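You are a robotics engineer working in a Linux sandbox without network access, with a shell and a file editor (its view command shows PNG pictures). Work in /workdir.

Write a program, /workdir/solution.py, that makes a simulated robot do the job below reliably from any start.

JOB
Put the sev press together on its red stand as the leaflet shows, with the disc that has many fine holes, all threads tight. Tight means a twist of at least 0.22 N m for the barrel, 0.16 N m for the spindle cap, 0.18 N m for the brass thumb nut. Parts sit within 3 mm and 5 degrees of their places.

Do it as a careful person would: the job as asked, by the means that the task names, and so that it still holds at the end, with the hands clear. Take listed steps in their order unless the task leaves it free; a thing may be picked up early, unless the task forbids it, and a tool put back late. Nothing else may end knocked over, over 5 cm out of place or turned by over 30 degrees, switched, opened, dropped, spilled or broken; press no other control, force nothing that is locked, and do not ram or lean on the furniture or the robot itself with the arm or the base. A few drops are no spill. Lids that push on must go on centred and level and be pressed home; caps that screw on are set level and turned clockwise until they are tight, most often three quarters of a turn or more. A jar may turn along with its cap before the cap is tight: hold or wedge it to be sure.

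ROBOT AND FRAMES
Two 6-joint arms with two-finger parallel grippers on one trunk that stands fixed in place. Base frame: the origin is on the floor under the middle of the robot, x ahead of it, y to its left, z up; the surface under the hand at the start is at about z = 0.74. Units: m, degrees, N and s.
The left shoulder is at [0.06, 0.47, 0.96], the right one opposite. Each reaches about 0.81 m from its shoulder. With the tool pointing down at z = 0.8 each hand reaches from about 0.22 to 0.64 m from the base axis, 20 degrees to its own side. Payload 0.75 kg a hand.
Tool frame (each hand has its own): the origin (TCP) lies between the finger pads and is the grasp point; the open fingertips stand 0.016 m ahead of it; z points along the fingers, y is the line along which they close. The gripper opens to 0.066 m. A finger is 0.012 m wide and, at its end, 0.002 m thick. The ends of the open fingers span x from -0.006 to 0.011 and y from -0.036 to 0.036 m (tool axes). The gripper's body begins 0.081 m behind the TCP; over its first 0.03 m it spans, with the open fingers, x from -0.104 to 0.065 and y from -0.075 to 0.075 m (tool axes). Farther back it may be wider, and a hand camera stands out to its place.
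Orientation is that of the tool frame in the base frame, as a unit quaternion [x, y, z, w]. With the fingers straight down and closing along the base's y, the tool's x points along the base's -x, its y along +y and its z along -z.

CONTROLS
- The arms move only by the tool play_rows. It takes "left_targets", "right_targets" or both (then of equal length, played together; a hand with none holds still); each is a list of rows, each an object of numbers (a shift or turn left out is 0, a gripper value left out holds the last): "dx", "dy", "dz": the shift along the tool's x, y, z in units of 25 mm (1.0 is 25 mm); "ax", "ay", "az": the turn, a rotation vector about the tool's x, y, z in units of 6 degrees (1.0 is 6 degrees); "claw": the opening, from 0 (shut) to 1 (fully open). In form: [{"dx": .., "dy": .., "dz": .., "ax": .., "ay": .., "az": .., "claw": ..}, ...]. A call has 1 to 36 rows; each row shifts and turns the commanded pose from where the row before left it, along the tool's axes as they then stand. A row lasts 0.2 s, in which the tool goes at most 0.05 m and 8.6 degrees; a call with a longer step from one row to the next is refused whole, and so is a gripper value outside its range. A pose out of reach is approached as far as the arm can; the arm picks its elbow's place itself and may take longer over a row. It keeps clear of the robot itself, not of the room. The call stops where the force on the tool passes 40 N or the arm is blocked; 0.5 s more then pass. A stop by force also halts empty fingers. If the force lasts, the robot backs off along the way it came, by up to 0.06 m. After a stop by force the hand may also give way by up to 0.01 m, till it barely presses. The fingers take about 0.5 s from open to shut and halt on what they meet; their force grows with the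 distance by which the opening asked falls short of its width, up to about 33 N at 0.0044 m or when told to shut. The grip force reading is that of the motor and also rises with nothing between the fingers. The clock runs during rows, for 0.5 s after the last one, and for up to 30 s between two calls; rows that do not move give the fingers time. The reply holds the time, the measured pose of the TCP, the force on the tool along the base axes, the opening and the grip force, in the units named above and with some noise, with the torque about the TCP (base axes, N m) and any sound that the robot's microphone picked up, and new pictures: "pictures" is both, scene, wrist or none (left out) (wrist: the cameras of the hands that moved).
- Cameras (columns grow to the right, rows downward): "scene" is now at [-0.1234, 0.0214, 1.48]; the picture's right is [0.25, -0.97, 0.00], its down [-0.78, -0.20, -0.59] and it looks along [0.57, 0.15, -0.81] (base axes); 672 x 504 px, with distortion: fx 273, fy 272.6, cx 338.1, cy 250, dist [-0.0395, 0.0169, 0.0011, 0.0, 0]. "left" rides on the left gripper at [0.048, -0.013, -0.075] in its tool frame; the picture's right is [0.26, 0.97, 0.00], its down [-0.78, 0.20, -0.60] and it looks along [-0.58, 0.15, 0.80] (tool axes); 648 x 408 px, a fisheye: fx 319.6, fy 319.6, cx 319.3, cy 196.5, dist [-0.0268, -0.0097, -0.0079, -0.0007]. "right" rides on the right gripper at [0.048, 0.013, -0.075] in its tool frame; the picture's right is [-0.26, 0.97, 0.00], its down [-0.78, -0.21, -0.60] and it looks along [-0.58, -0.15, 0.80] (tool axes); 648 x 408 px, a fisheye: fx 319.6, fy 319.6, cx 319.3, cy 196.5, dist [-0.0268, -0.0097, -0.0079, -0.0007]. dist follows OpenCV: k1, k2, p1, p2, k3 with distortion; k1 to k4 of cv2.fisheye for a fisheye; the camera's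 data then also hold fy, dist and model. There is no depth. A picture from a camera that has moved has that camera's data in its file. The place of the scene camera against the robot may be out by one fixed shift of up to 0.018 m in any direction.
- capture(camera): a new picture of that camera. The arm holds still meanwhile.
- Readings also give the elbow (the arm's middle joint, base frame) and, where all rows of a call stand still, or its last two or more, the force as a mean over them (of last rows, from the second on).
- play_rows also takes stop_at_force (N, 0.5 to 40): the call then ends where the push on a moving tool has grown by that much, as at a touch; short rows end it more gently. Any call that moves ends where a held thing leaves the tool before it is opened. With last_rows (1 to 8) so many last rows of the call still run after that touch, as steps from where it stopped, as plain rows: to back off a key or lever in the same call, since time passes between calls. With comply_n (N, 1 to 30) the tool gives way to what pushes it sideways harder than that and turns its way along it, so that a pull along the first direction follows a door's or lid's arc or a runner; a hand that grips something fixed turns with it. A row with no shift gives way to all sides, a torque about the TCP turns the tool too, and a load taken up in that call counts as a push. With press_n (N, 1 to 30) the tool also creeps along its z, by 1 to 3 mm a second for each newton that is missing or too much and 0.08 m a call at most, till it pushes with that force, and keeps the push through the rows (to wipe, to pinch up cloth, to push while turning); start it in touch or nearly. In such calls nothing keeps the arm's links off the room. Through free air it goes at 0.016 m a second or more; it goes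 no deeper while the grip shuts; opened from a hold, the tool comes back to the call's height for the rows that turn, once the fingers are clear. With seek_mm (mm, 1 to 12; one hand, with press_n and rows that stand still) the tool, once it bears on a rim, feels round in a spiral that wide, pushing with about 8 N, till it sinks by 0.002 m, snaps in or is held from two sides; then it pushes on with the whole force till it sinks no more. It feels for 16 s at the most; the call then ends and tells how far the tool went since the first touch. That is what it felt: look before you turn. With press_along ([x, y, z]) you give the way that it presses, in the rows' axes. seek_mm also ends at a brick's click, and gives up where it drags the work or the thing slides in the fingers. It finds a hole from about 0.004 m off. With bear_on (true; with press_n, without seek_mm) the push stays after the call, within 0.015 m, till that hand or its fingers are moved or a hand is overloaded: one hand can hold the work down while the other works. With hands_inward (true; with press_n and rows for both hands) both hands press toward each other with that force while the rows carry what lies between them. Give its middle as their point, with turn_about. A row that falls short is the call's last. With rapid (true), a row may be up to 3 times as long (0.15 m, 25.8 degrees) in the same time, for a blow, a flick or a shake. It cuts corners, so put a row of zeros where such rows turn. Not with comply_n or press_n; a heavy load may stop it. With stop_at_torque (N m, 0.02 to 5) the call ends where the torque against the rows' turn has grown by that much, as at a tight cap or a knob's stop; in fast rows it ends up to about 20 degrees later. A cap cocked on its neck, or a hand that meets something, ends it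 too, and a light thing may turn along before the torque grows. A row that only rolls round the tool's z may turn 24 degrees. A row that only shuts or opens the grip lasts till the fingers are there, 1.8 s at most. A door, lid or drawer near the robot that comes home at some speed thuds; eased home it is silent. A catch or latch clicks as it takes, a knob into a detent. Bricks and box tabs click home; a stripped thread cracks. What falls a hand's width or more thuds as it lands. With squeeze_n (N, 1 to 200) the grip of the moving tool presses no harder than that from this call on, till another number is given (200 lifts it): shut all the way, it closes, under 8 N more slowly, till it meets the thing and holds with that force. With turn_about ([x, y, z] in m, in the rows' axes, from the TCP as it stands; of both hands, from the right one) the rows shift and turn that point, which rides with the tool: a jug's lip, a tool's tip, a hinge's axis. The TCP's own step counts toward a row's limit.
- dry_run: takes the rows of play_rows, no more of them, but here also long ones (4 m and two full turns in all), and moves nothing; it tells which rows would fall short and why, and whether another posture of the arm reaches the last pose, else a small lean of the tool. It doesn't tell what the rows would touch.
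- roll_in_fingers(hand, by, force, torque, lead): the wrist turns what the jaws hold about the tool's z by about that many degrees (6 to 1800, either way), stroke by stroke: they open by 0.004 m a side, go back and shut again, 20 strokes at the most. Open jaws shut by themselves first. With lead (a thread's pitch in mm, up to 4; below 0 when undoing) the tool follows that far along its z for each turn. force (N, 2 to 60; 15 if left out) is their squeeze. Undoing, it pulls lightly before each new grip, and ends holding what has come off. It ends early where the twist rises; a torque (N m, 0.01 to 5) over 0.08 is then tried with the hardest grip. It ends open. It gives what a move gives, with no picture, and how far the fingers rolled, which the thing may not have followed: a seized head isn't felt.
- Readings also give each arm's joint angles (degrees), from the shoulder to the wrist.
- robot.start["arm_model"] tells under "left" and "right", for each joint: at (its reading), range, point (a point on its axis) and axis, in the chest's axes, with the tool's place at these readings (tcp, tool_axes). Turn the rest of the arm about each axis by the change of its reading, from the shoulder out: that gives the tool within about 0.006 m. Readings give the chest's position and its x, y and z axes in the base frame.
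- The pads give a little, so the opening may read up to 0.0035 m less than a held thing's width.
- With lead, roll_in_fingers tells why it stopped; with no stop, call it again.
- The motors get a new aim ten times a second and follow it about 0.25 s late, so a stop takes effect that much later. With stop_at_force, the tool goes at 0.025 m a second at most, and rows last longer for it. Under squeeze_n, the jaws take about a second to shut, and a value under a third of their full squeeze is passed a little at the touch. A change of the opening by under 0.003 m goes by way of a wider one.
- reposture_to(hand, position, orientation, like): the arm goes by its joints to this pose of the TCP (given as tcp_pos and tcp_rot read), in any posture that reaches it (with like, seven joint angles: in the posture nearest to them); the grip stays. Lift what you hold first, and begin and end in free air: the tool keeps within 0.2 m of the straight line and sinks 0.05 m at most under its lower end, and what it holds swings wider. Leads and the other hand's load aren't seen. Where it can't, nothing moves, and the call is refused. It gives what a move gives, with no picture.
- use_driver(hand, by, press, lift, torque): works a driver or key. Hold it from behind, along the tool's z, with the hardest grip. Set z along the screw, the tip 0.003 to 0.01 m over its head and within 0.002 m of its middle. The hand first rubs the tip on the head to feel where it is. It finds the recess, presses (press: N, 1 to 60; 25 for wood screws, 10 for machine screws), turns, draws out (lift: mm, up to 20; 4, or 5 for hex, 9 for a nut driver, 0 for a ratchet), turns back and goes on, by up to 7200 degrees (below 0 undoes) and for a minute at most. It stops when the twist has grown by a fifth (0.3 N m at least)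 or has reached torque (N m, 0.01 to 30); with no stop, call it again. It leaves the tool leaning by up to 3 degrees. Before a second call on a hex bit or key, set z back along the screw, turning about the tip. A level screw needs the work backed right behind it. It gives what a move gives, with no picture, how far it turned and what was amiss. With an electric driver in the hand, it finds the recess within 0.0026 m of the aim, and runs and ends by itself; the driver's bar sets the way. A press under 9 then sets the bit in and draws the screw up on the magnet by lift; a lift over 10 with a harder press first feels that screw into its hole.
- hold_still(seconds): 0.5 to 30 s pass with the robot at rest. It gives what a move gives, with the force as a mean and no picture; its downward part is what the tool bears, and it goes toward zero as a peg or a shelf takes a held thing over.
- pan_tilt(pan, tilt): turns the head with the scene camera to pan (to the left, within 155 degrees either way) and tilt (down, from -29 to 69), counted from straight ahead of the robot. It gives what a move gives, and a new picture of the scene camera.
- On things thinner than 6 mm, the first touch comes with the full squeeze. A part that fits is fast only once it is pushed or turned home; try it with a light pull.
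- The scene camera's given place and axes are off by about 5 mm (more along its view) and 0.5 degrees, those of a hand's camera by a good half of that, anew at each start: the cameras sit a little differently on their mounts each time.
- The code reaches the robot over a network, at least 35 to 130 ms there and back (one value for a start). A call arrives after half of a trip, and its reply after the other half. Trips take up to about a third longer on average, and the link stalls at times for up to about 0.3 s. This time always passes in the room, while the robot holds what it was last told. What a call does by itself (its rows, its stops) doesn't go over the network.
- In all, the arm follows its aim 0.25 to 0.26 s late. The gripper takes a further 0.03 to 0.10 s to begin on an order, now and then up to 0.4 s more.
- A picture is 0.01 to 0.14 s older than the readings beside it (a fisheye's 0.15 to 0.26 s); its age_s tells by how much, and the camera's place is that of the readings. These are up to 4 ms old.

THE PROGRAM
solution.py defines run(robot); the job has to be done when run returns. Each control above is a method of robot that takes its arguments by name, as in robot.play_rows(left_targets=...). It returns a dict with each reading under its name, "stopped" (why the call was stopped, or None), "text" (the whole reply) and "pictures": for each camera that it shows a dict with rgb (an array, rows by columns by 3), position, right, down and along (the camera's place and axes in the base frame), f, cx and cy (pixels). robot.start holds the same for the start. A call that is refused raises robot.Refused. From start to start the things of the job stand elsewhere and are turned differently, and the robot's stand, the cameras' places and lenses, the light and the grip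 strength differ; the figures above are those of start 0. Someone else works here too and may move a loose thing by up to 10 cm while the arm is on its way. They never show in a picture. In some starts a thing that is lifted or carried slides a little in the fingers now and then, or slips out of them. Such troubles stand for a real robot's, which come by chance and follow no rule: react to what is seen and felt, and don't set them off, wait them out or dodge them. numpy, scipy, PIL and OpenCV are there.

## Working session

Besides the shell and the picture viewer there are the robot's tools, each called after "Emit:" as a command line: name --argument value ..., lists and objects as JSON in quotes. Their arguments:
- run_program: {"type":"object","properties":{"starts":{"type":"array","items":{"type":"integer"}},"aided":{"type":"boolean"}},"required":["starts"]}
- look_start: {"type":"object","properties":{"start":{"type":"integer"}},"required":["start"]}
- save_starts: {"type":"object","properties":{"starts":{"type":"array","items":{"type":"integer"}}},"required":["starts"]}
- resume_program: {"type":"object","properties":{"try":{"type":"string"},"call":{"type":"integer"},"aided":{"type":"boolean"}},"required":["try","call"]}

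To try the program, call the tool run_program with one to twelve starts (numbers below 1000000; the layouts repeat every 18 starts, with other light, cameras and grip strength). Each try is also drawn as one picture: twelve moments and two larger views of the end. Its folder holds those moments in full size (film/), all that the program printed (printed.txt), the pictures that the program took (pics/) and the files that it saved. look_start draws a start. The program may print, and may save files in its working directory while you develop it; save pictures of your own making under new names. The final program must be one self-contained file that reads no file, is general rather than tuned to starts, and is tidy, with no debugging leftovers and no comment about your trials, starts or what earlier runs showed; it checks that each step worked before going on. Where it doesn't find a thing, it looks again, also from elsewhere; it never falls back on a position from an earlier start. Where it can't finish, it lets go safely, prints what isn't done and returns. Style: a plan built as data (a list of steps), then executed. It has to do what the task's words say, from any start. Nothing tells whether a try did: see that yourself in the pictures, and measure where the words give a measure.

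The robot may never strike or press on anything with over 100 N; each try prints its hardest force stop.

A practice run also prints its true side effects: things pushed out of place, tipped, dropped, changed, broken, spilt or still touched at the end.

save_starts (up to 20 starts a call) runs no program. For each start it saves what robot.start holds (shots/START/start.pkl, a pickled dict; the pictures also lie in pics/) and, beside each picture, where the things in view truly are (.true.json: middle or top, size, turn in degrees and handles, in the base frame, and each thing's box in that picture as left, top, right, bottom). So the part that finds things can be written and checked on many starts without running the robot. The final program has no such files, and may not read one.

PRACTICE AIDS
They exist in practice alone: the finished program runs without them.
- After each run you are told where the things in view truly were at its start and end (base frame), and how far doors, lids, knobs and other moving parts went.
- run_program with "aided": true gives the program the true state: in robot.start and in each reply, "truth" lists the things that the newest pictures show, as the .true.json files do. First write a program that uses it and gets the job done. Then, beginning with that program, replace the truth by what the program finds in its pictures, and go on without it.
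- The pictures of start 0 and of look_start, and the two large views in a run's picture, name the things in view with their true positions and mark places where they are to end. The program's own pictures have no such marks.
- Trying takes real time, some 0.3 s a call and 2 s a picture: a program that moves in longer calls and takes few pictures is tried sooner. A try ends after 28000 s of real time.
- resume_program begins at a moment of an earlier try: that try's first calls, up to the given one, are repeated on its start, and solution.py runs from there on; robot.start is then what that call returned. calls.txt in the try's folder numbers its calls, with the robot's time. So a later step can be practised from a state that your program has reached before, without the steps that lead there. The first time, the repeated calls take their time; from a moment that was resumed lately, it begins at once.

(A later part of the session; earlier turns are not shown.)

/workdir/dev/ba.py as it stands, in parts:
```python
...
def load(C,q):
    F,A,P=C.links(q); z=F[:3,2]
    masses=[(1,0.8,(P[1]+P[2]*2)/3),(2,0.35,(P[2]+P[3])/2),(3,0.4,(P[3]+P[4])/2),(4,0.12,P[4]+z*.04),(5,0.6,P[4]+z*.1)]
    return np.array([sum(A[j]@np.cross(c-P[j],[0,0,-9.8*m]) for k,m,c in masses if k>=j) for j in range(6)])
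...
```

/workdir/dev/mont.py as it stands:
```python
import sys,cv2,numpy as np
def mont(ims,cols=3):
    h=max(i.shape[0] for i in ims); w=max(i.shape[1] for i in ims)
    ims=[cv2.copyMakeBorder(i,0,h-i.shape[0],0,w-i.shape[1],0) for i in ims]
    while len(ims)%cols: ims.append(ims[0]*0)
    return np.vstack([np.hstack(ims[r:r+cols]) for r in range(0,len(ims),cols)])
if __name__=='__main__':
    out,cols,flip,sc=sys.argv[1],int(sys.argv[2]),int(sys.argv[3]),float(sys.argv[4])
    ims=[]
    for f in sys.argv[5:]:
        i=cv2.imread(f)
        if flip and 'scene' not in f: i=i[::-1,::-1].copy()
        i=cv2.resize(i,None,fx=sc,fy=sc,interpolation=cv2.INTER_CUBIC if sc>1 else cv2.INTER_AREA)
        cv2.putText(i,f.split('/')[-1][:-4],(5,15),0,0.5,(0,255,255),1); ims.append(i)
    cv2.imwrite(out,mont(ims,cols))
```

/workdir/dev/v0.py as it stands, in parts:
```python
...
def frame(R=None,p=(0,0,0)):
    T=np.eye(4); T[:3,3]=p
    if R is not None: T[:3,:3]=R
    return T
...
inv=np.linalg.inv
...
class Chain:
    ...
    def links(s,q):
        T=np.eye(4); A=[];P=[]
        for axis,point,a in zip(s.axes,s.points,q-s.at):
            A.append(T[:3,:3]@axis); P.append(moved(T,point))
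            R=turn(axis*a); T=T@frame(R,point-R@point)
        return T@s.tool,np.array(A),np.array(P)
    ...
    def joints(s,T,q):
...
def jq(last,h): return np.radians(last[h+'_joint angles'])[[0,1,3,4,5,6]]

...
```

View /workdir/start0/pics/000_scene.png

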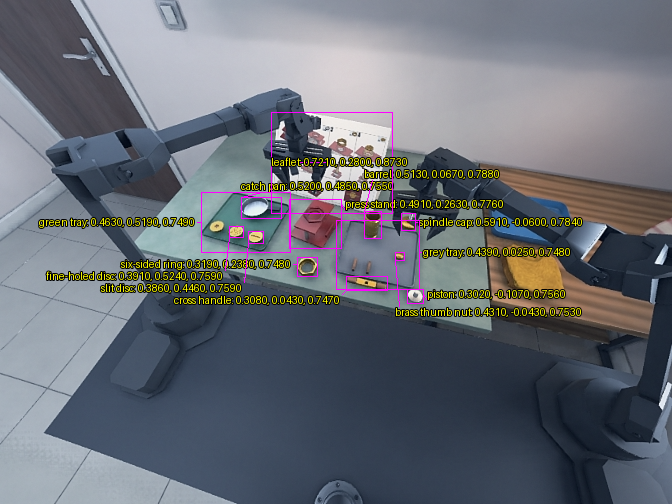

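View /workdir/pics/m.png

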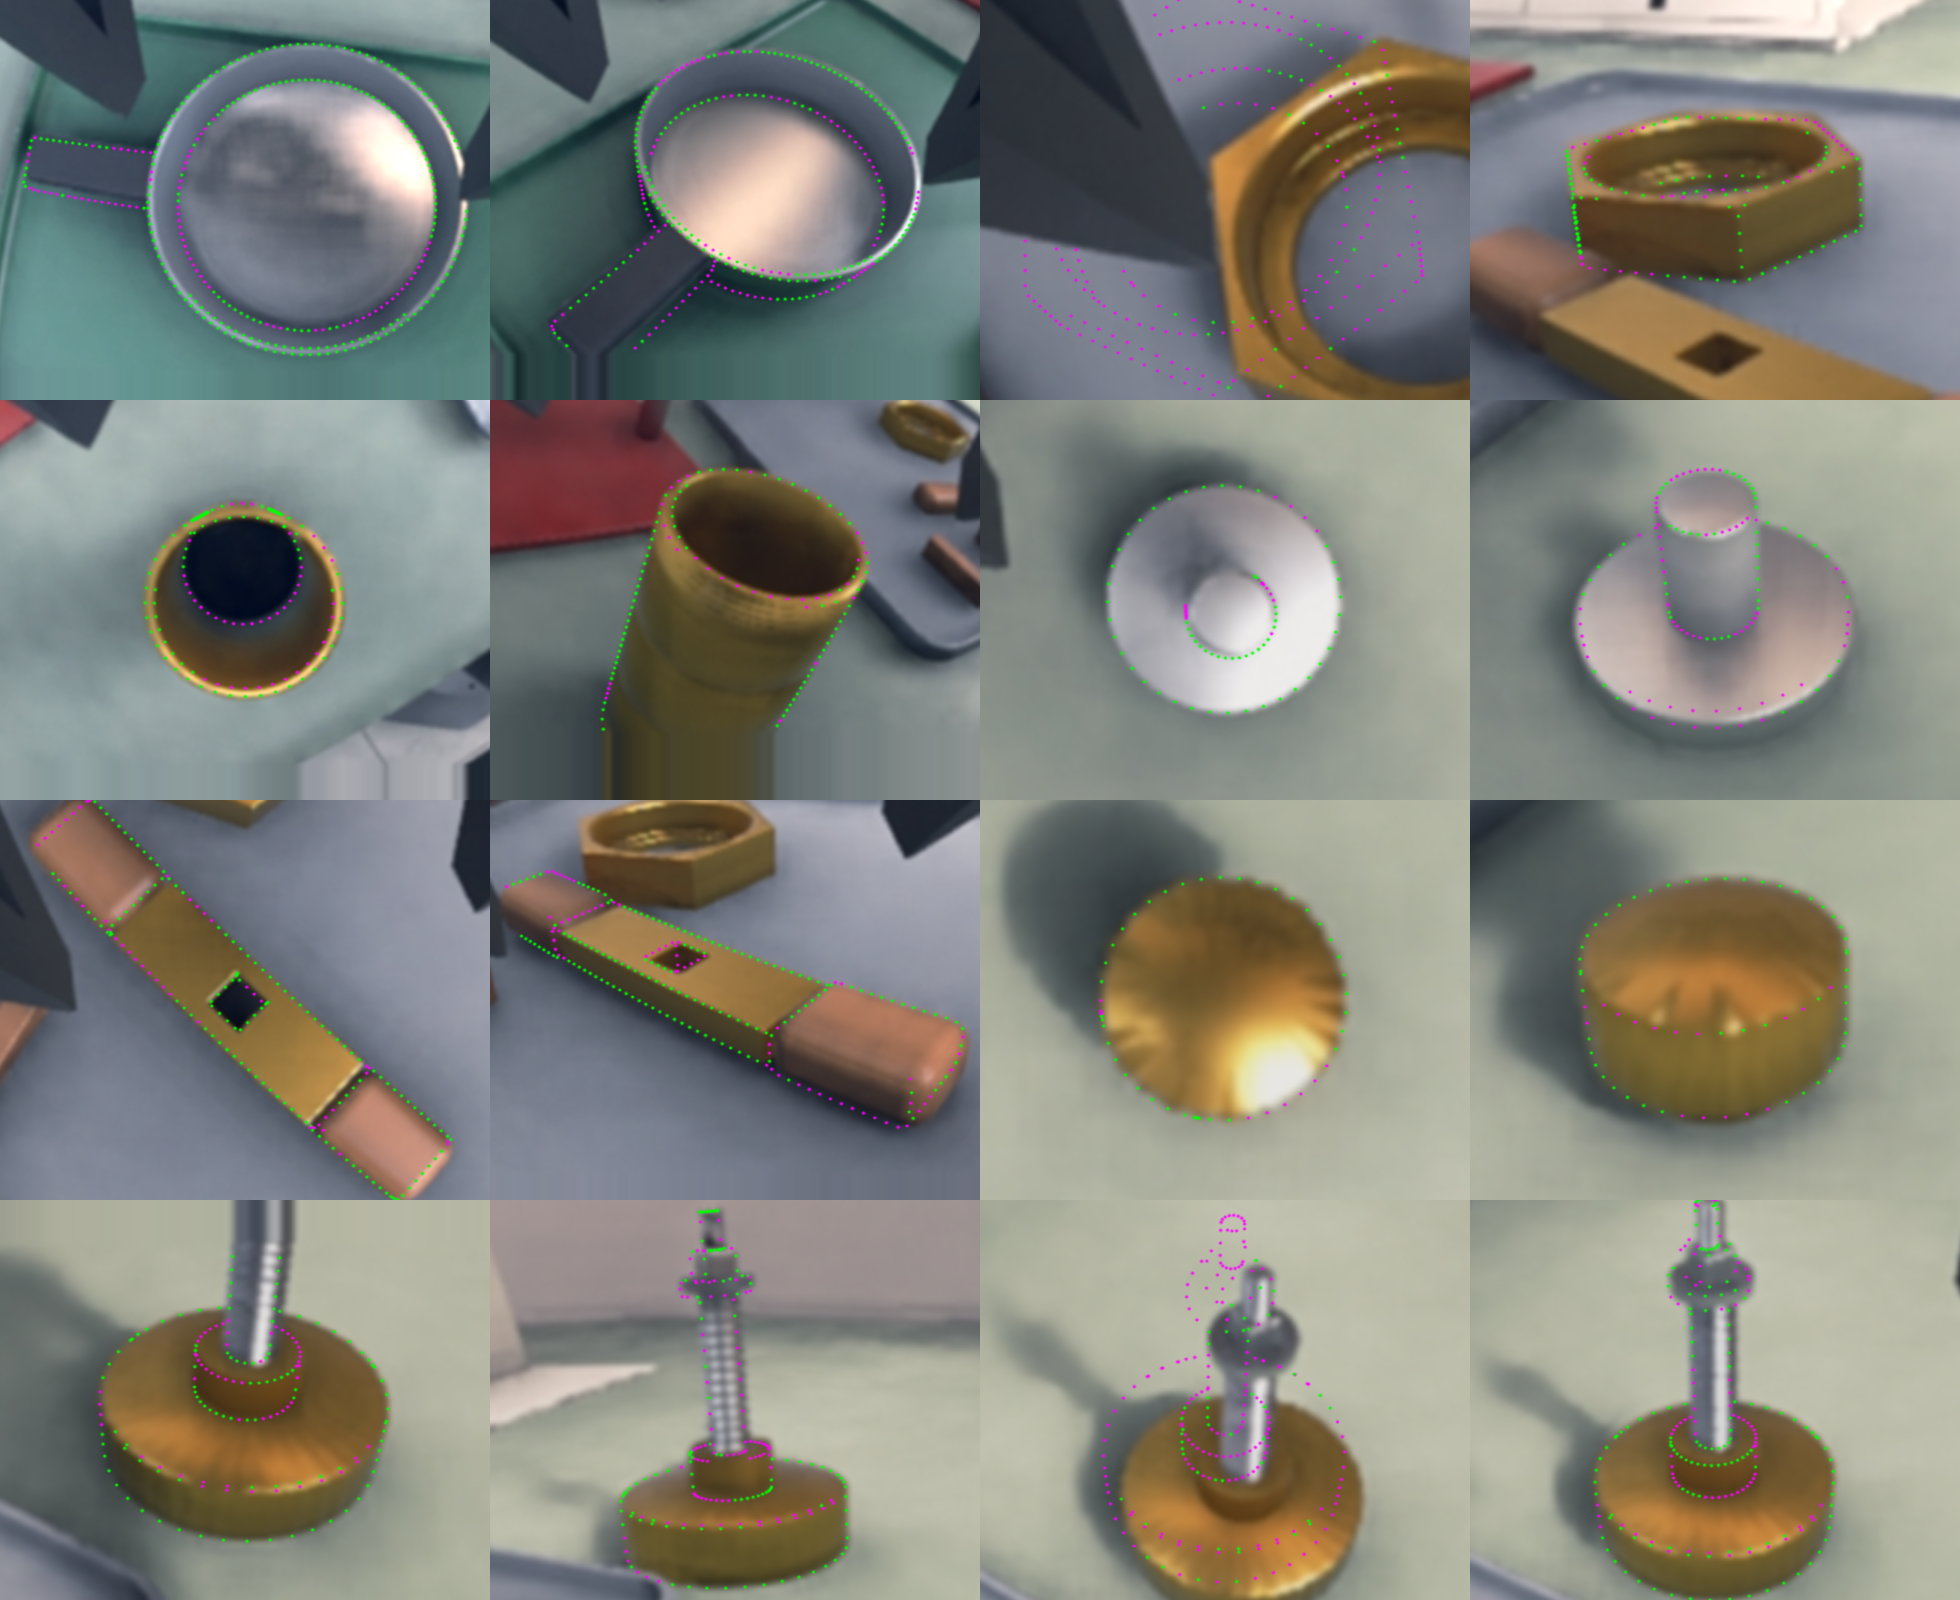

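```bash
cd /workdir; cat > dev/a9.py <<'E'
import sys; sys.path.insert(0,'dev')
from v0 import *
for s in (5,):
    st,_=pickle.load(open(f'runs/005_start{s}/log.pkl','rb')); M=pickle.load(open(f'runs/005_start{s}/moves.pkl','rb'))
    C=Chain(st['arm_model']['left']); q0=None
    for h,(p,R),l in M[1:44]:
        q=jq(l,h); qc=C.joints(frame(R,p),q)
        if q0 is None: q0=qc
        print(np.degrees(qc-q0).round(2)[0],np.degrees(q-q0).round(2))
    print(l['text'])
    print(st['arm_model']['left'])
E
python3 dev/a9.py
```

```text
0.0 [ 0.02 -0.53  0.22  0.1   0.37 -0.03]
0.25 [ 0.12 -0.23  0.02  0.1   0.27 -0.03]
0.5 [ 0.22  0.07 -0.18  0.3   0.57  0.47]
0.75 [ 0.52  0.17 -0.48  0.9   0.67  0.57]
1.0 [ 0.82  0.57 -0.88  1.1   0.97  0.77]
1.25 [ 1.12  0.67 -0.98  1.4   1.17  0.97]
1.5 [ 1.42  0.87 -1.08  1.4   1.17  1.27]
1.75 [ 1.62  1.17 -1.38  1.6   1.47  1.47]
2.0 [ 1.82  1.57 -1.78  1.9   2.07  1.87]
1.75 [ 1.82  1.67 -1.88  1.9   2.17  1.87]
1.5 [ 1.52  1.67 -1.88  1.9   1.87  1.67]
1.25 [ 1.42  1.67 -1.78  1.7   1.87  1.57]
1.0 [ 1.02  1.67 -1.68  1.4   1.47  0.87]
0.75 [ 0.82  1.67 -1.08  1.1   0.87  0.77]
0.5 [ 0.62  1.57 -0.98  0.9   0.87  0.67]
0.25 [ 0.22  1.57 -0.48  0.6   0.37  0.47]
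-0.0 [ 0.12  1.37 -0.28  0.3   0.27 -0.13]
-0.25 [-0.08  1.37 -0.28 -0.    0.27 -0.23]
-0.5 [-0.38  1.27 -0.28 -0.2   0.27 -0.43]
-0.75 [-0.78  0.87  0.02 -0.3  -0.13 -0.83]
-1.0 [-0.88  0.77  0.12 -0.6  -0.13 -0.83]
-1.25 [-1.08  0.27  0.82 -1.1  -0.83 -1.03]
-1.5 [-1.28  0.07  0.92 -1.3  -0.93 -1.13]
-1.75 [-1.78 -0.03  1.02 -1.4  -0.93 -1.53]
-2.0 [-2.08 -0.43  1.42 -1.6  -1.53 -2.43]
-1.75 [-1.98 -0.43  1.52 -1.7  -1.53 -1.83]
-1.5 [-1.78 -0.53  1.52 -1.5  -1.33 -1.63]
-1.25 [-1.38 -0.53  1.42 -1.4  -1.23 -1.33]
-1.0 [-1.18 -0.53  1.42 -1.2  -1.13 -1.33]
-0.75 [-0.88 -0.53  1.32 -0.9  -1.13 -0.63]
-0.5 [-0.68 -0.53  0.92 -0.6  -0.53 -0.53]
-0.25 [-0.38 -0.53  0.62 -0.4  -0.43 -0.43]
-0.0 [-0.18 -0.53  0.22  0.2   0.07 -0.33]
0.25 [ 0.02 -0.23  0.02  0.3   0.37 -0.03]
0.5 [ 0.32 -0.23 -0.08  0.3   0.37  0.17]
0.75 [ 0.52  0.07 -0.28  0.5   0.67  0.77]
1.0 [ 0.82  0.47 -0.68  0.8   0.97  0.97]
1.25 [ 1.02  0.57 -0.78  1.4   1.07  1.07]
1.5 [ 1.12  0.87 -0.98  1.6   1.27  1.07]
1.75 [ 1.52  1.07 -1.28  1.8   1.57  1.37]
2.0 [ 1.82  1.37 -1.58  2.    1.97  1.57]
8.17 [  8.12   3.17 -13.28  11.1   13.67  20.57]
10.67 [ 10.52   5.37 -11.58  13.3   16.07  22.87]
time_s: 48.8
left_tcp_pos: [0.3574, 0.1991, 0.9781]
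left_tcp_rot: [0.094, 0.985, -0.058, -0.131]
left_contact_force: [2.0, -0.7, 4.5]
left_torque: [-0.08, -0.36, 0.01]
left_width: 0.0661
left_grasp_force: 0.1
left_joint angles: [35.8, 15.9, 0.0, 86.2, 13.3, 87.8, 23.1]
left_elbow: [0.1711, 0.3898, 1.2308]
right_tcp_pos: [0.2989, -0.4001, 1.0489]
right_tcp_rot: [0.003, 1.0, 0.004, -0.001]
right_contact_force: [2.4, 0.9, 0.0]
right_torque: [0.01, -0.05, -0.02]
right_width: 0.0662
right_grasp_force: 0.0
right_joint angles: [15.8, -20.8, 0.0, 113.2, 0.6, 87.6, 16.1]
right_elbow: [0.0141, -0.4832, 1.2616]
left joints allow a turn about the tool's z of: [190.0, -150.0]
chest position: [0.0, -0.0001, 0.9601]
chest axes: [[1.0, 0.0, 0.0], [0.0, 1.0, 0.0], [0.0, 0.0, 1.0]]
head pan, tilt: [19.6, 55.6]
{'at': [38.9, 1.21, 0.0, 99.95, -0.09, 79.4, 38.81], 'range': [[-175.0, 175.0], [-104.0, 70.0], [0.0, 0.0], [2.0, 178.0], [-175.0, 175.0], [-105.0, 126.0], [-175.0, 175.0]], 'point': [[0.06, 0.47, -0.048], [0.06, 0.47, 0.0], [0.06, 0.47, 0.0], [0.1113, 0.4286, 0.2987], [0.264, 0.3054, 0.2599], [0.3403, 0.2438, 0.2406], [0.3396, 0.2446, 0.1358]], 'axis': [[0.0, 0.0, -1.0], [0.628, 0.7782, 0.0], [0.0, 0.0, 0.0], [0.628, 0.7782, 0.0], [-0.7635, 0.6161, 0.1936], [0.6282, 0.778, 0.0015], [0.0067, -0.0074, 1.0]], 'slides': [False, False, False, False, False, False, False], 'tcp': [0.3391, 0.2453, 0.0408], 'tool_axes': [[-1.0, 0.0011, 0.0059], [0.0011, 1.0, 0.0074], [-0.0059, 0.0074, -1.0]]}
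```

```bash
cd /workdir; grep -n hold runs/005_start5/printed.txt | cut -c1-220; sed -n 42p runs/005_start5/printed.txt | cut -c1-220; tail -12 runs/005_start5/printed.txt | cut -c1-220; tail -12 runs/005_start7/printed.txt | cut -c1-220; ls runs/005_start5; head -5 runs/005_start5/calls.txt | cut -c1-200
```

```text
43:hold left t 40.5 cmd [0.4134 0.2803 0.9461] err mm [-0.8  1.9  2.6] rot [-0.1 -0.2 -0.3] F [-10.7, 6.9, -2.6] T [-0.02, -0.32, -0.06] w 0.0661 0.0 q [27.1, 12.0, 0.0, 96.1, 2.0, 73.7, 1.8] None
44:hold left t 43.2 cmd [0.4134 0.2803 0.9461] err mm [-0.5  1.4  2.9] rot [-0.1 -0.3 -0.3] F [-9.9, 5.9, -2.6] T [-0.04, -0.27, -0.05] w 0.0661 0.1 q [27.1, 12.0, 0.0, 96.0, 2.0, 73.7, 1.8] None
45:hold left t 45.8 cmd [0.4134 0.2803 0.9461] err mm [-0.3  1.1  2.9] rot [-0.1 -0.3 -0.3] F [-7.6, 4.3, -0.4] T [-0.03, -0.21, -0.04] w 0.0661 0.0 q [27.2, 12.0, 0.0, 95.9, 2.0, 73.8, 1.8] None
 left t 37.9 cmd [0.4134 0.2803 0.9461] err mm [-1.1  2.3  2.3] rot [-0.1 -0.2 -0.3] F [-13.3, 7.0, -3.4] T [-0.07, -0.39, -0.04] w 0.0661 0.1 q [27.1, 11.9, 0.0, 96.2, 2.0, 73.7, 1.8] None
 left t 180.2 cmd [0.5  0.55 1.  ] err mm [-3.9 -2.9 -1.8] rot [-0.8  0.4 -0.3] F [-9.6, -3.5, -0.8] T [-0.12, 0.38, -0.09] w 0.0661 0.0 q [-12.8, 2.4, 0.0, 102.5, 7.8, 51.5, -16.5] None
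 left t 181.4 cmd [0.5  0.55 1.  ] err mm [-3.  -2.4 -1.3] rot [-0.8  0.  -0.2] F [-7.3, -1.9, 0.4] T [-0.14, 0.33, -0.07] w 0.0661 0.0 q [-12.8, 2.4, 0.0, 102.5, 7.8, 51.2, -16.4] None
 left t 182.9 cmd [0.5  0.55 1.  ] err mm [-2.3 -1.5 -1.8] rot [-0.7  0.3  0.4] F [-14.5, -2.6, -4.3] T [-0.02, -0.34, 0.04] w 0.0502 0.0 q [-12.8, 2.6, 0.0, 102.3, 7.5, 51.3, -15.7] None
 left t 184.5 cmd [0.5  0.55 1.  ] err mm [-1.9 -2.1 -1.5] rot [-1.   0.2  0.4] F [-5.2, -1.7, 0.2] T [0.01, 0.33, -0.02] w 0.0329 0.0 q [-12.8, 2.7, 0.0, 102.2, 7.8, 51.3, -15.8] None
 left t 186.0 cmd [0.5  0.55 1.  ] err mm [-1.7 -1.8 -1.5] rot [-0.9  0.2  0.4] F [-7.1, -1.4, 0.5] T [-0.16, 0.12, -0.05] w 0.0169 0.0 q [-12.8, 2.7, 0.0, 102.2, 7.7, 51.3, -15.8] None
 left t 187.6 cmd [0.5  0.55 1.  ] err mm [-1.7 -1.6 -1.5] rot [-0.8  0.2  0.3] F [-1.1, 0.4, 2.1] T [-0.19, 0.26, 0.01] w 0.0 17.8 q [-12.8, 2.7, 0.0, 102.2, 7.6, 51.3, -15.8] None
 right t 189.9 cmd [ 0.5 -0.3  1. ] err mm [-4.7 -3.   3.3] rot [0.6 0.7 0. ] F [-11.1, -5.6, -2.4] T [-0.12, 0.42, -0.05] w 0.0662 0.1 q [25.0, 7.3, 0.0, 95.2, -11.5, 55.6, 29.8] None
 right t 191.2 cmd [ 0.5 -0.3  1. ] err mm [-2.5 -2.1  3. ] rot [0.7 0.4 0. ] F [-6.8, -5.2, -0.6] T [-0.12, 0.4, -0.07] w 0.0662 0.0 q [25.1, 7.5, 0.0, 95.0, -11.6, 55.3, 30.0] None
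 right t 192.7 cmd [ 0.5 -0.3  1. ] err mm [-1.5 -1.6  3.6] rot [ 0.9  0.  -0.2] F [-8.9, -4.7, -0.3] T [0.06, 0.05, 0.02] w 0.0501 0.0 q [25.1, 7.6, 0.0, 94.9, -11.8, 55.1, 30.2] None
 right t 194.3 cmd [ 0.5 -0.3  1. ] err mm [-1.4 -1.4  3.7] rot [ 0.9  0.  -0.2] F [-8.3, -4.5, -0.2] T [0.02, 0.17, 0.01] w 0.0332 0.0 q [25.1, 7.6, 0.0, 94.9, -11.9, 55.1, 30.3] None
 right t 195.8 cmd [ 0.5 -0.3  1. ] err mm [-1.3 -1.2  3.7] rot [ 0.9  0.  -0.2] F [-1.5, -1.7, 2.6] T [-0.03, 0.22, -0.04] w 0.016 0.0 q [25.2, 7.6, 0.0, 94.9, -11.9, 55.0, 30.5] None
 right t 197.4 cmd [ 0.5 -0.3  1. ] err mm [-1.7 -1.1  3.4] rot [ 0.8  0.  -0.3] F [-2.7, -1.4, 1.7] T [-0.03, 0.19, -0.04] w 0.0004 18.1 q [25.2, 7.6, 0.0, 94.9, -12.0, 55.0, 30.6] None
 left t 175.2 cmd [0.5  0.55 1.  ] err mm [-5.7 -3.6 -5. ] rot [-1.1  0.8 -0.5] F [-13.2, -4.1, -2.9] T [-0.01, 0.44, -0.15] w 0.066 0.2 q [-12.9, 2.5, 0.0, 103.0, 8.3, 51.5, -17.1] None
 left t 176.4 cmd [0.5  0.55 1.  ] err mm [-5.3 -3.  -4.6] rot [-1.2  0.8 -0.5] F [-12.0, -2.9, -1.0] T [-0.01, 0.41, -0.11] w 0.066 0.1 q [-13.0, 2.5, 0.0, 102.9, 8.4, 51.4, -17.1] None
 left t 177.9 cmd [0.5  0.55 1.  ] err mm [-4.1 -2.4 -4.1] rot [-1.3  0.6 -0. ] F [-12.6, -2.3, -3.9] T [0.0, -0.19, 0.02] w 0.05 0.0 q [-13.0, 2.6, 0.0, 102.6, 8.3, 51.4, -16.7] None
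 left t 179.4 cmd [0.5  0.55 1.  ] err mm [-3.7 -2.4 -3.7] rot [-1.3  0.5 -0. ] F [-6.9, -2.0, 0.1] T [0.13, -0.03, 0.03] w 0.0331 0.0 q [-13.0, 2.7, 0.0, 102.6, 8.3, 51.4, -16.7] None
 left t 180.9 cmd [0.5  0.55 1.  ] err mm [-3.6 -2.3 -3.6] rot [-1.3  0.5 -0. ] F [-5.3, -2.6, 0.2] T [0.08, 0.09, 0.03] w 0.0159 0.1 q [-13.0, 2.7, 0.0, 102.5, 8.4, 51.4, -16.8] None
 left t 182.4 cmd [0.5  0.55 1.  ] err mm [-3.2 -2.2 -3.3] rot [-1.3  0.5 -0. ] F [-6.3, -1.8, -0.3] T [0.1, 0.1, -0.01] w 0.0 24.3 q [-13.1, 2.7, 0.0, 102.5, 8.4, 51.4, -16.8] None
 right t 184.7 cmd [ 0.5 -0.3  1. ] err mm [-8.2 -3.7  4.1] rot [ 0.5  0.5 -0.1] F [-12.6, -7.2, -3.1] T [-0.11, 0.46, -0.09] w 0.0661 0.1 q [25.3, 6.5, 0.0, 96.0, -11.9, 55.5, 30.2] None
 right t 185.9 cmd [ 0.5 -0.3  1. ] err mm [-7.1 -3.6  4.5] rot [ 0.5  0.4 -0. ] F [-12.2, -6.4, -2.4] T [-0.08, 0.47, -0.1] w 0.0661 0.0 q [25.3, 6.7, 0.0, 95.8, -12.0, 55.4, 30.2] None
 right t 187.4 cmd [ 0.5 -0.3  1. ] err mm [-5.7 -2.7  5. ] rot [0.6 0.  0. ] F [-7.3, -3.2, -0.4] T [-0.14, 0.43, -0.09] w 0.0499 0.0 q [25.3, 6.7, 0.0, 95.8, -12.0, 55.1, 30.3] None
 right t 188.9 cmd [ 0.5 -0.3  1. ] err mm [-5.5 -2.2  5.3] rot [ 0.5 -0.1 -0. ] F [-11.5, -6.7, -4.4] T [0.23, -0.27, 0.06] w 0.0328 0.0 q [25.4, 6.8, 0.0, 95.7, -12.3, 55.1, 30.5] None
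 right t 190.4 cmd [ 0.5 -0.3  1. ] err mm [-5.3 -1.7  5.3] rot [ 0.5 -0.1 -0. ] F [-8.4, -3.5, -1.6] T [-0.15, 0.05, -0.05] w 0.0171 0.1 q [25.4, 6.8, 0.0, 95.6, -12.2, 55.1, 30.5] None
 right t 191.9 cmd [ 0.5 -0.3  1. ] err mm [-4.8 -2.1  5.7] rot [ 0.3 -0.2  0.1] F [-10.4, -5.7, -3.8] T [0.23, -0.23, 0.09] w 0.0001 23.8 q [25.4, 6.8, 0.0, 95.6, -12.4, 55.1, 30.5] None
calls.txt
film
film.png
log.pkl
moves.pkl
pics
printed.txt
solution.py
1 3.0 s play_rows
2 4.6 s play_rows
3 5.5 s play_rows
4 6.3 s play_rows
5 7.1 s play_rows
```

```bash
cd /workdir; cat > dev/a9.py <<'E'
import sys; sys.path.insert(0,'dev')
from v0 import *
from mont import mont
ims=[]
for s in (5,7,10):
    st,_=pickle.load(open(f'runs/005_start{s}/log.pkl','rb')); M=pickle.load(open(f'runs/005_start{s}/moves.pkl','rb'))
    C=Chain(st['arm_model']['left']); L=[];Tq=[];G=[]
    for h,(p,R),l in M:
        if h!='left': continue
        q=C.joints(frame(Rotation.from_quat(l['left_tcp_rot']).as_matrix(),l['left_tcp_pos']),jq(l,h)); qc=C.joints(frame(R,p),q)
        F,A,P=C.links(q); J=np.c_[np.cross(A,F[:3,3]-P),A]
        L.append(np.degrees(qc-q)); Tq.append(J@np.r_[l['left_contact_force'],l['left_torque']]); G.append([np.linalg.norm(P[4,:2]-P[1,:2]),np.sin(q[1]),1])
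    L=np.array(L);Tq=np.array(Tq);G=np.array(G)
    for j in range(6):
        A=np.c_[Tq[:,j],G]; c=np.linalg.lstsq(A,L[:,j],rcond=None)[0]; print(s,j,c.round(3),'res',(L[:,j]-A@c).std().round(3),'lag sd',L[:,j].std().round(2),'tau range',np.percentile(Tq[:,j],[2,15,85,98]).round(2))
        im=np.full((250,250,3),255,np.uint8); sx=[3,12,6,1.5,1.5,.3][j]; sy=[1,3,1.5,1,1,1][j]
        cv2.line(im,(125,0),(125,250),(200,)*3); cv2.line(im,(0,125),(250,125),(200,)*3)
        for a,b in zip(Tq[:,j],L[:,j]): cv2.circle(im,(int(125+125*a/sx),int(125-125*b/sy)),2,(200,0,0),-1)
        ims.append(im)
cv2.imwrite('pics/m.png',mont(ims,6))
E
python3 dev/a9.py
```

```text
5 0 [-0.207  5.056 -1.551 -1.716] res 0.166 lag sd 0.2 tau range [-0.95 -0.43  0.4   0.97]
5 1 [-0.235 11.039 -4.08  -3.819] res 0.92 lag sd 1.0 tau range [-2.64 -1.08  1.82  3.78]
5 2 [-0.093 -5.177  2.604  1.714] res 0.237 lag sd 0.47 tau range [-5.42 -4.49  5.2   5.96]
5 3 [-0.37  -8.738  2.88   2.903] res 0.318 lag sd 0.35 tau range [-0.45 -0.33  0.27  0.41]
5 4 [ 0.041  3.616 -1.532 -1.365] res 0.267 lag sd 0.3 tau range [-3.67 -2.92  2.84  3.91]
5 5 [-1.424  8.137 -2.239 -2.901] res 0.29 lag sd 0.33 tau range [-0.1  -0.06  0.08  0.12]
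7 0 [-0.084  5.795 -1.889 -1.875] res 0.202 lag sd 0.21 tau range [-0.93 -0.31  0.43  1.  ]
7 1 [-0.164 12.437 -4.733 -4.222] res 0.833 lag sd 0.89 tau range [-2.51 -1.17  2.    3.42]
7 2 [-0.097 -7.425  3.645  2.325] res 0.328 lag sd 0.56 tau range [-5.27 -4.32  5.04  5.8 ]
7 3 [-0.211 -8.319  3.035  2.323] res 0.362 lag sd 0.38 tau range [-0.42 -0.27  0.26  0.45]
7 4 [ 0.033 -1.625 -0.104  0.546] res 0.37 lag sd 0.39 tau range [-3.21 -2.64  2.69  3.86]
7 5 [-2.898  9.699 -3.135 -3.081] res 0.354 lag sd 0.4 tau range [-0.11 -0.06  0.05  0.1 ]
10 0 [-0.121  6.213 -2.084 -1.983] res 0.167 lag sd 0.19 tau range [-0.87 -0.42  0.43  1.1 ]
10 1 [-0.177 10.506 -3.913 -3.621] res 0.903 lag sd 0.96 tau range [-2.56 -1.46  1.82  3.66]
10 2 [-0.099 -3.951  2.164  1.317] res 0.24 lag sd 0.49 tau range [-5.31 -4.54  5.23  6.2 ]
10 3 [-0.398 -9.97   3.653  3.021] res 0.338 lag sd 0.38 tau range [-0.43 -0.26  0.23  0.56]
10 4 [ 0.038 -0.003 -0.364 -0.108] res 0.294 lag sd 0.31 tau range [-3.83 -2.89  2.79  4.01]
10 5 [-1.839  9.97  -3.239 -3.232] res 0.288 lag sd 0.32 tau range [-0.11 -0.06  0.06  0.11]
```

View /workdir/pics/m.png

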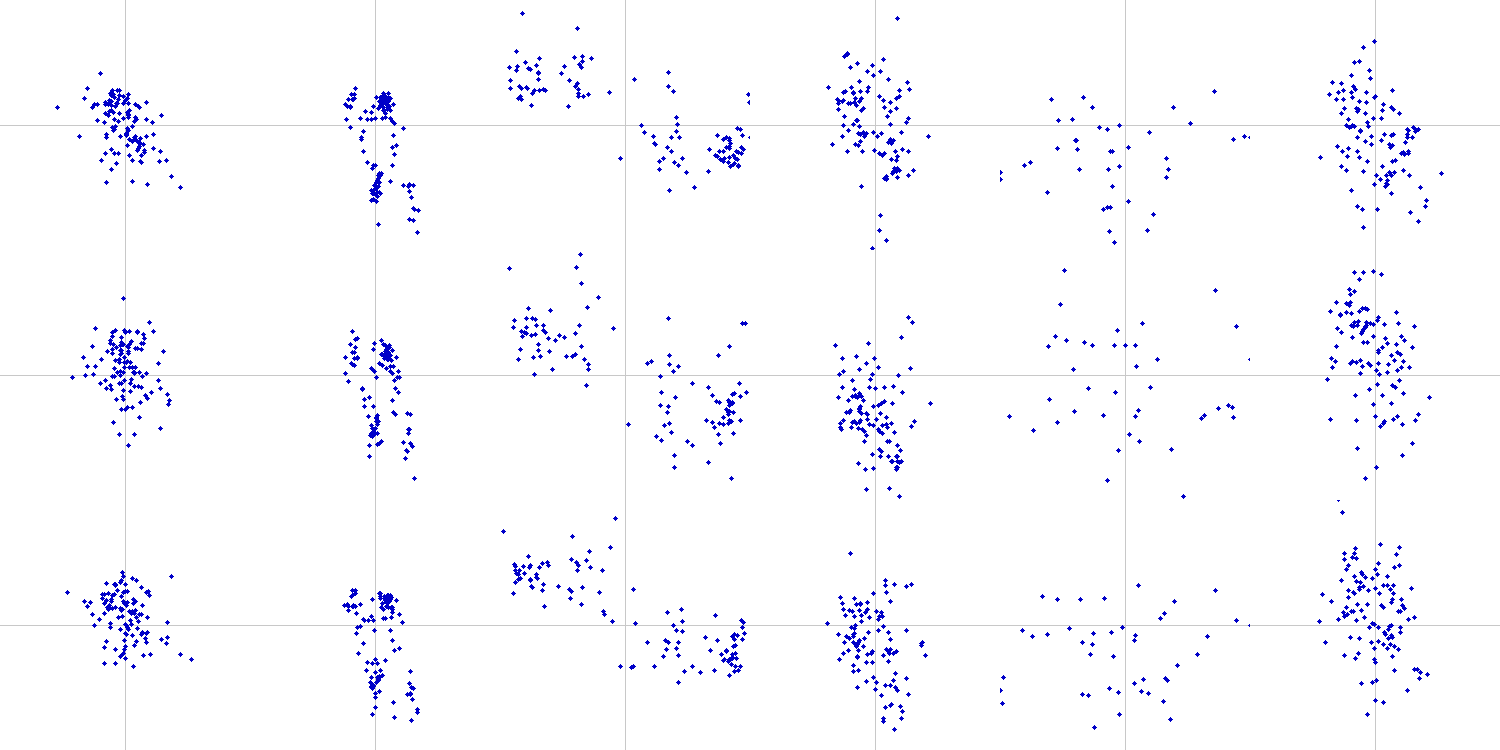

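```bash
cd /workdir; cat > dev/a9.py <<'E'
import sys; sys.path.insert(0,'dev')
from v0 import *
for s in (5,7,10):
    st,_=pickle.load(open(f'runs/005_start{s}/log.pkl','rb')); M=pickle.load(open(f'runs/005_start{s}/moves.pkl','rb'))
    C=Chain(st['arm_model']['left']); L=[];Js=[];W=[];G=[]
    for h,(p,R),l in M:
        if h!='left': continue
        q=C.joints(frame(Rotation.from_quat(l['left_tcp_rot']).as_matrix(),l['left_tcp_pos']),jq(l,h)); qc=C.joints(frame(R,p),q)
        F,A,P=C.links(q); J=np.c_[np.cross(A,F[:3,3]-P),A]
        L.append(np.degrees(qc-q)); Js.append(J); W.append(np.r_[l['left_contact_force'],l['left_torque']]); G.append([np.linalg.norm(P[4,:2]-P[1,:2]),1])
    L,Js,W,G=map(np.array,(L,Js,W,G))
    for j in range(6):
        A=np.c_[np.einsum('nk,nk->n',Js[:,j,:3],W[:,:3]),np.einsum('nk,nk->n',Js[:,j,3:],W[:,3:]),G]; c=np.linalg.lstsq(A,L[:,j],rcond=None)[0]; print(s,j,c.round(3),'res',(L[:,j]-A@c).std().round(3),'lag sd',L[:,j].std().round(2))
    for name,B in (('full',np.linalg.inv(Js)[:,:3]),('pos',np.linalg.pinv(Js[:,:,:3]))):
        A=np.concatenate([B*L[:,None,:],B[:,:,1:3]*G[:,None,:1],B[:,:,1:3]],2).reshape(-1,10); y=W[:,:3].ravel(); c=np.linalg.lstsq(A,y,rcond=None)[0]; print(name,c.round(2),(y-A@c).std(),y.std())
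E
python3 dev/a9.py
```

```text
5 0 [-0.183  0.323  0.324 -0.14 ] res 0.171 lag sd 0.2
5 1 [-0.279 -1.664 -2.135  0.632] res 0.819 lag sd 1.0
5 2 [-0.104 -0.27   2.602 -0.861] res 0.247 lag sd 0.47
5 3 [-0.039 -1.543 -0.362  0.142] res 0.305 lag sd 0.35
5 4 [ 0.018 -0.484 -1.276  0.282] res 0.225 lag sd 0.3
5 5 [-21.16   -1.673   1.461  -0.687] res 0.299 lag sd 0.33
full [-1.56 -2.1  -3.63  1.08  1.58 -0.   -6.66 11.99  1.87 -4.26] 3.305609285059794 7.823288646740281
pos [ -1.81  -2.01  -9.5   -1.62  -1.68 671.86   0.9   31.68  -0.48 -10.92] 4.220672524828449 7.823288646740281
7 0 [-0.072 -0.009  0.143  0.001] res 0.212 lag sd 0.21
7 1 [-0.204 -1.371 -2.771  0.9  ] res 0.732 lag sd 0.89
7 2 [-0.107 -0.172  3.504 -1.297] res 0.349 lag sd 0.56
7 3 [-0.008 -0.807  0.76  -0.702] res 0.371 lag sd 0.38
7 4 [-0.021 -0.808 -2.489  0.871] res 0.249 lag sd 0.39
7 5 [91.946 -2.364  0.153  0.097] res 0.367 lag sd 0.4
full [-0.98 -2.38 -2.54  0.93  0.36  0.05 -6.6  12.84  2.18 -4.61] 3.8377056062333095 7.408423850897211
pos [   -1.01    -2.05    -7.14    -1.25    -1.48 -1255.63     0.64    31.46    -0.38   -11.45] 4.74818029735726 7.408423850897211
10 0 [-0.103  0.318 -0.147  0.134] res 0.178 lag sd 0.19
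10 1 [-0.253 -1.477 -2.099  0.676] res 0.795 lag sd 0.96
10 2 [-0.11  -0.29   2.582 -0.847] res 0.243 lag sd 0.49
10 3 [-0.066 -1.448  0.923 -0.604] res 0.339 lag sd 0.38
10 4 [-0.    -0.619 -1.428  0.403] res 0.196 lag sd 0.31
10 5 [-238.791   -1.76     0.164    0.029] res 0.304 lag sd 0.32
full [-1.5  -2.37 -3.24  1.56 -0.15  0.04 -5.44 11.94  1.79 -3.98] 3.0274952795210823 7.782855223250353
pos [   -1.13    -2.01    -9.38    -2.27    -1.12 14391.81     0.77    30.29    -0.49   -10.27] 4.279183203022185 7.782855223250353
```

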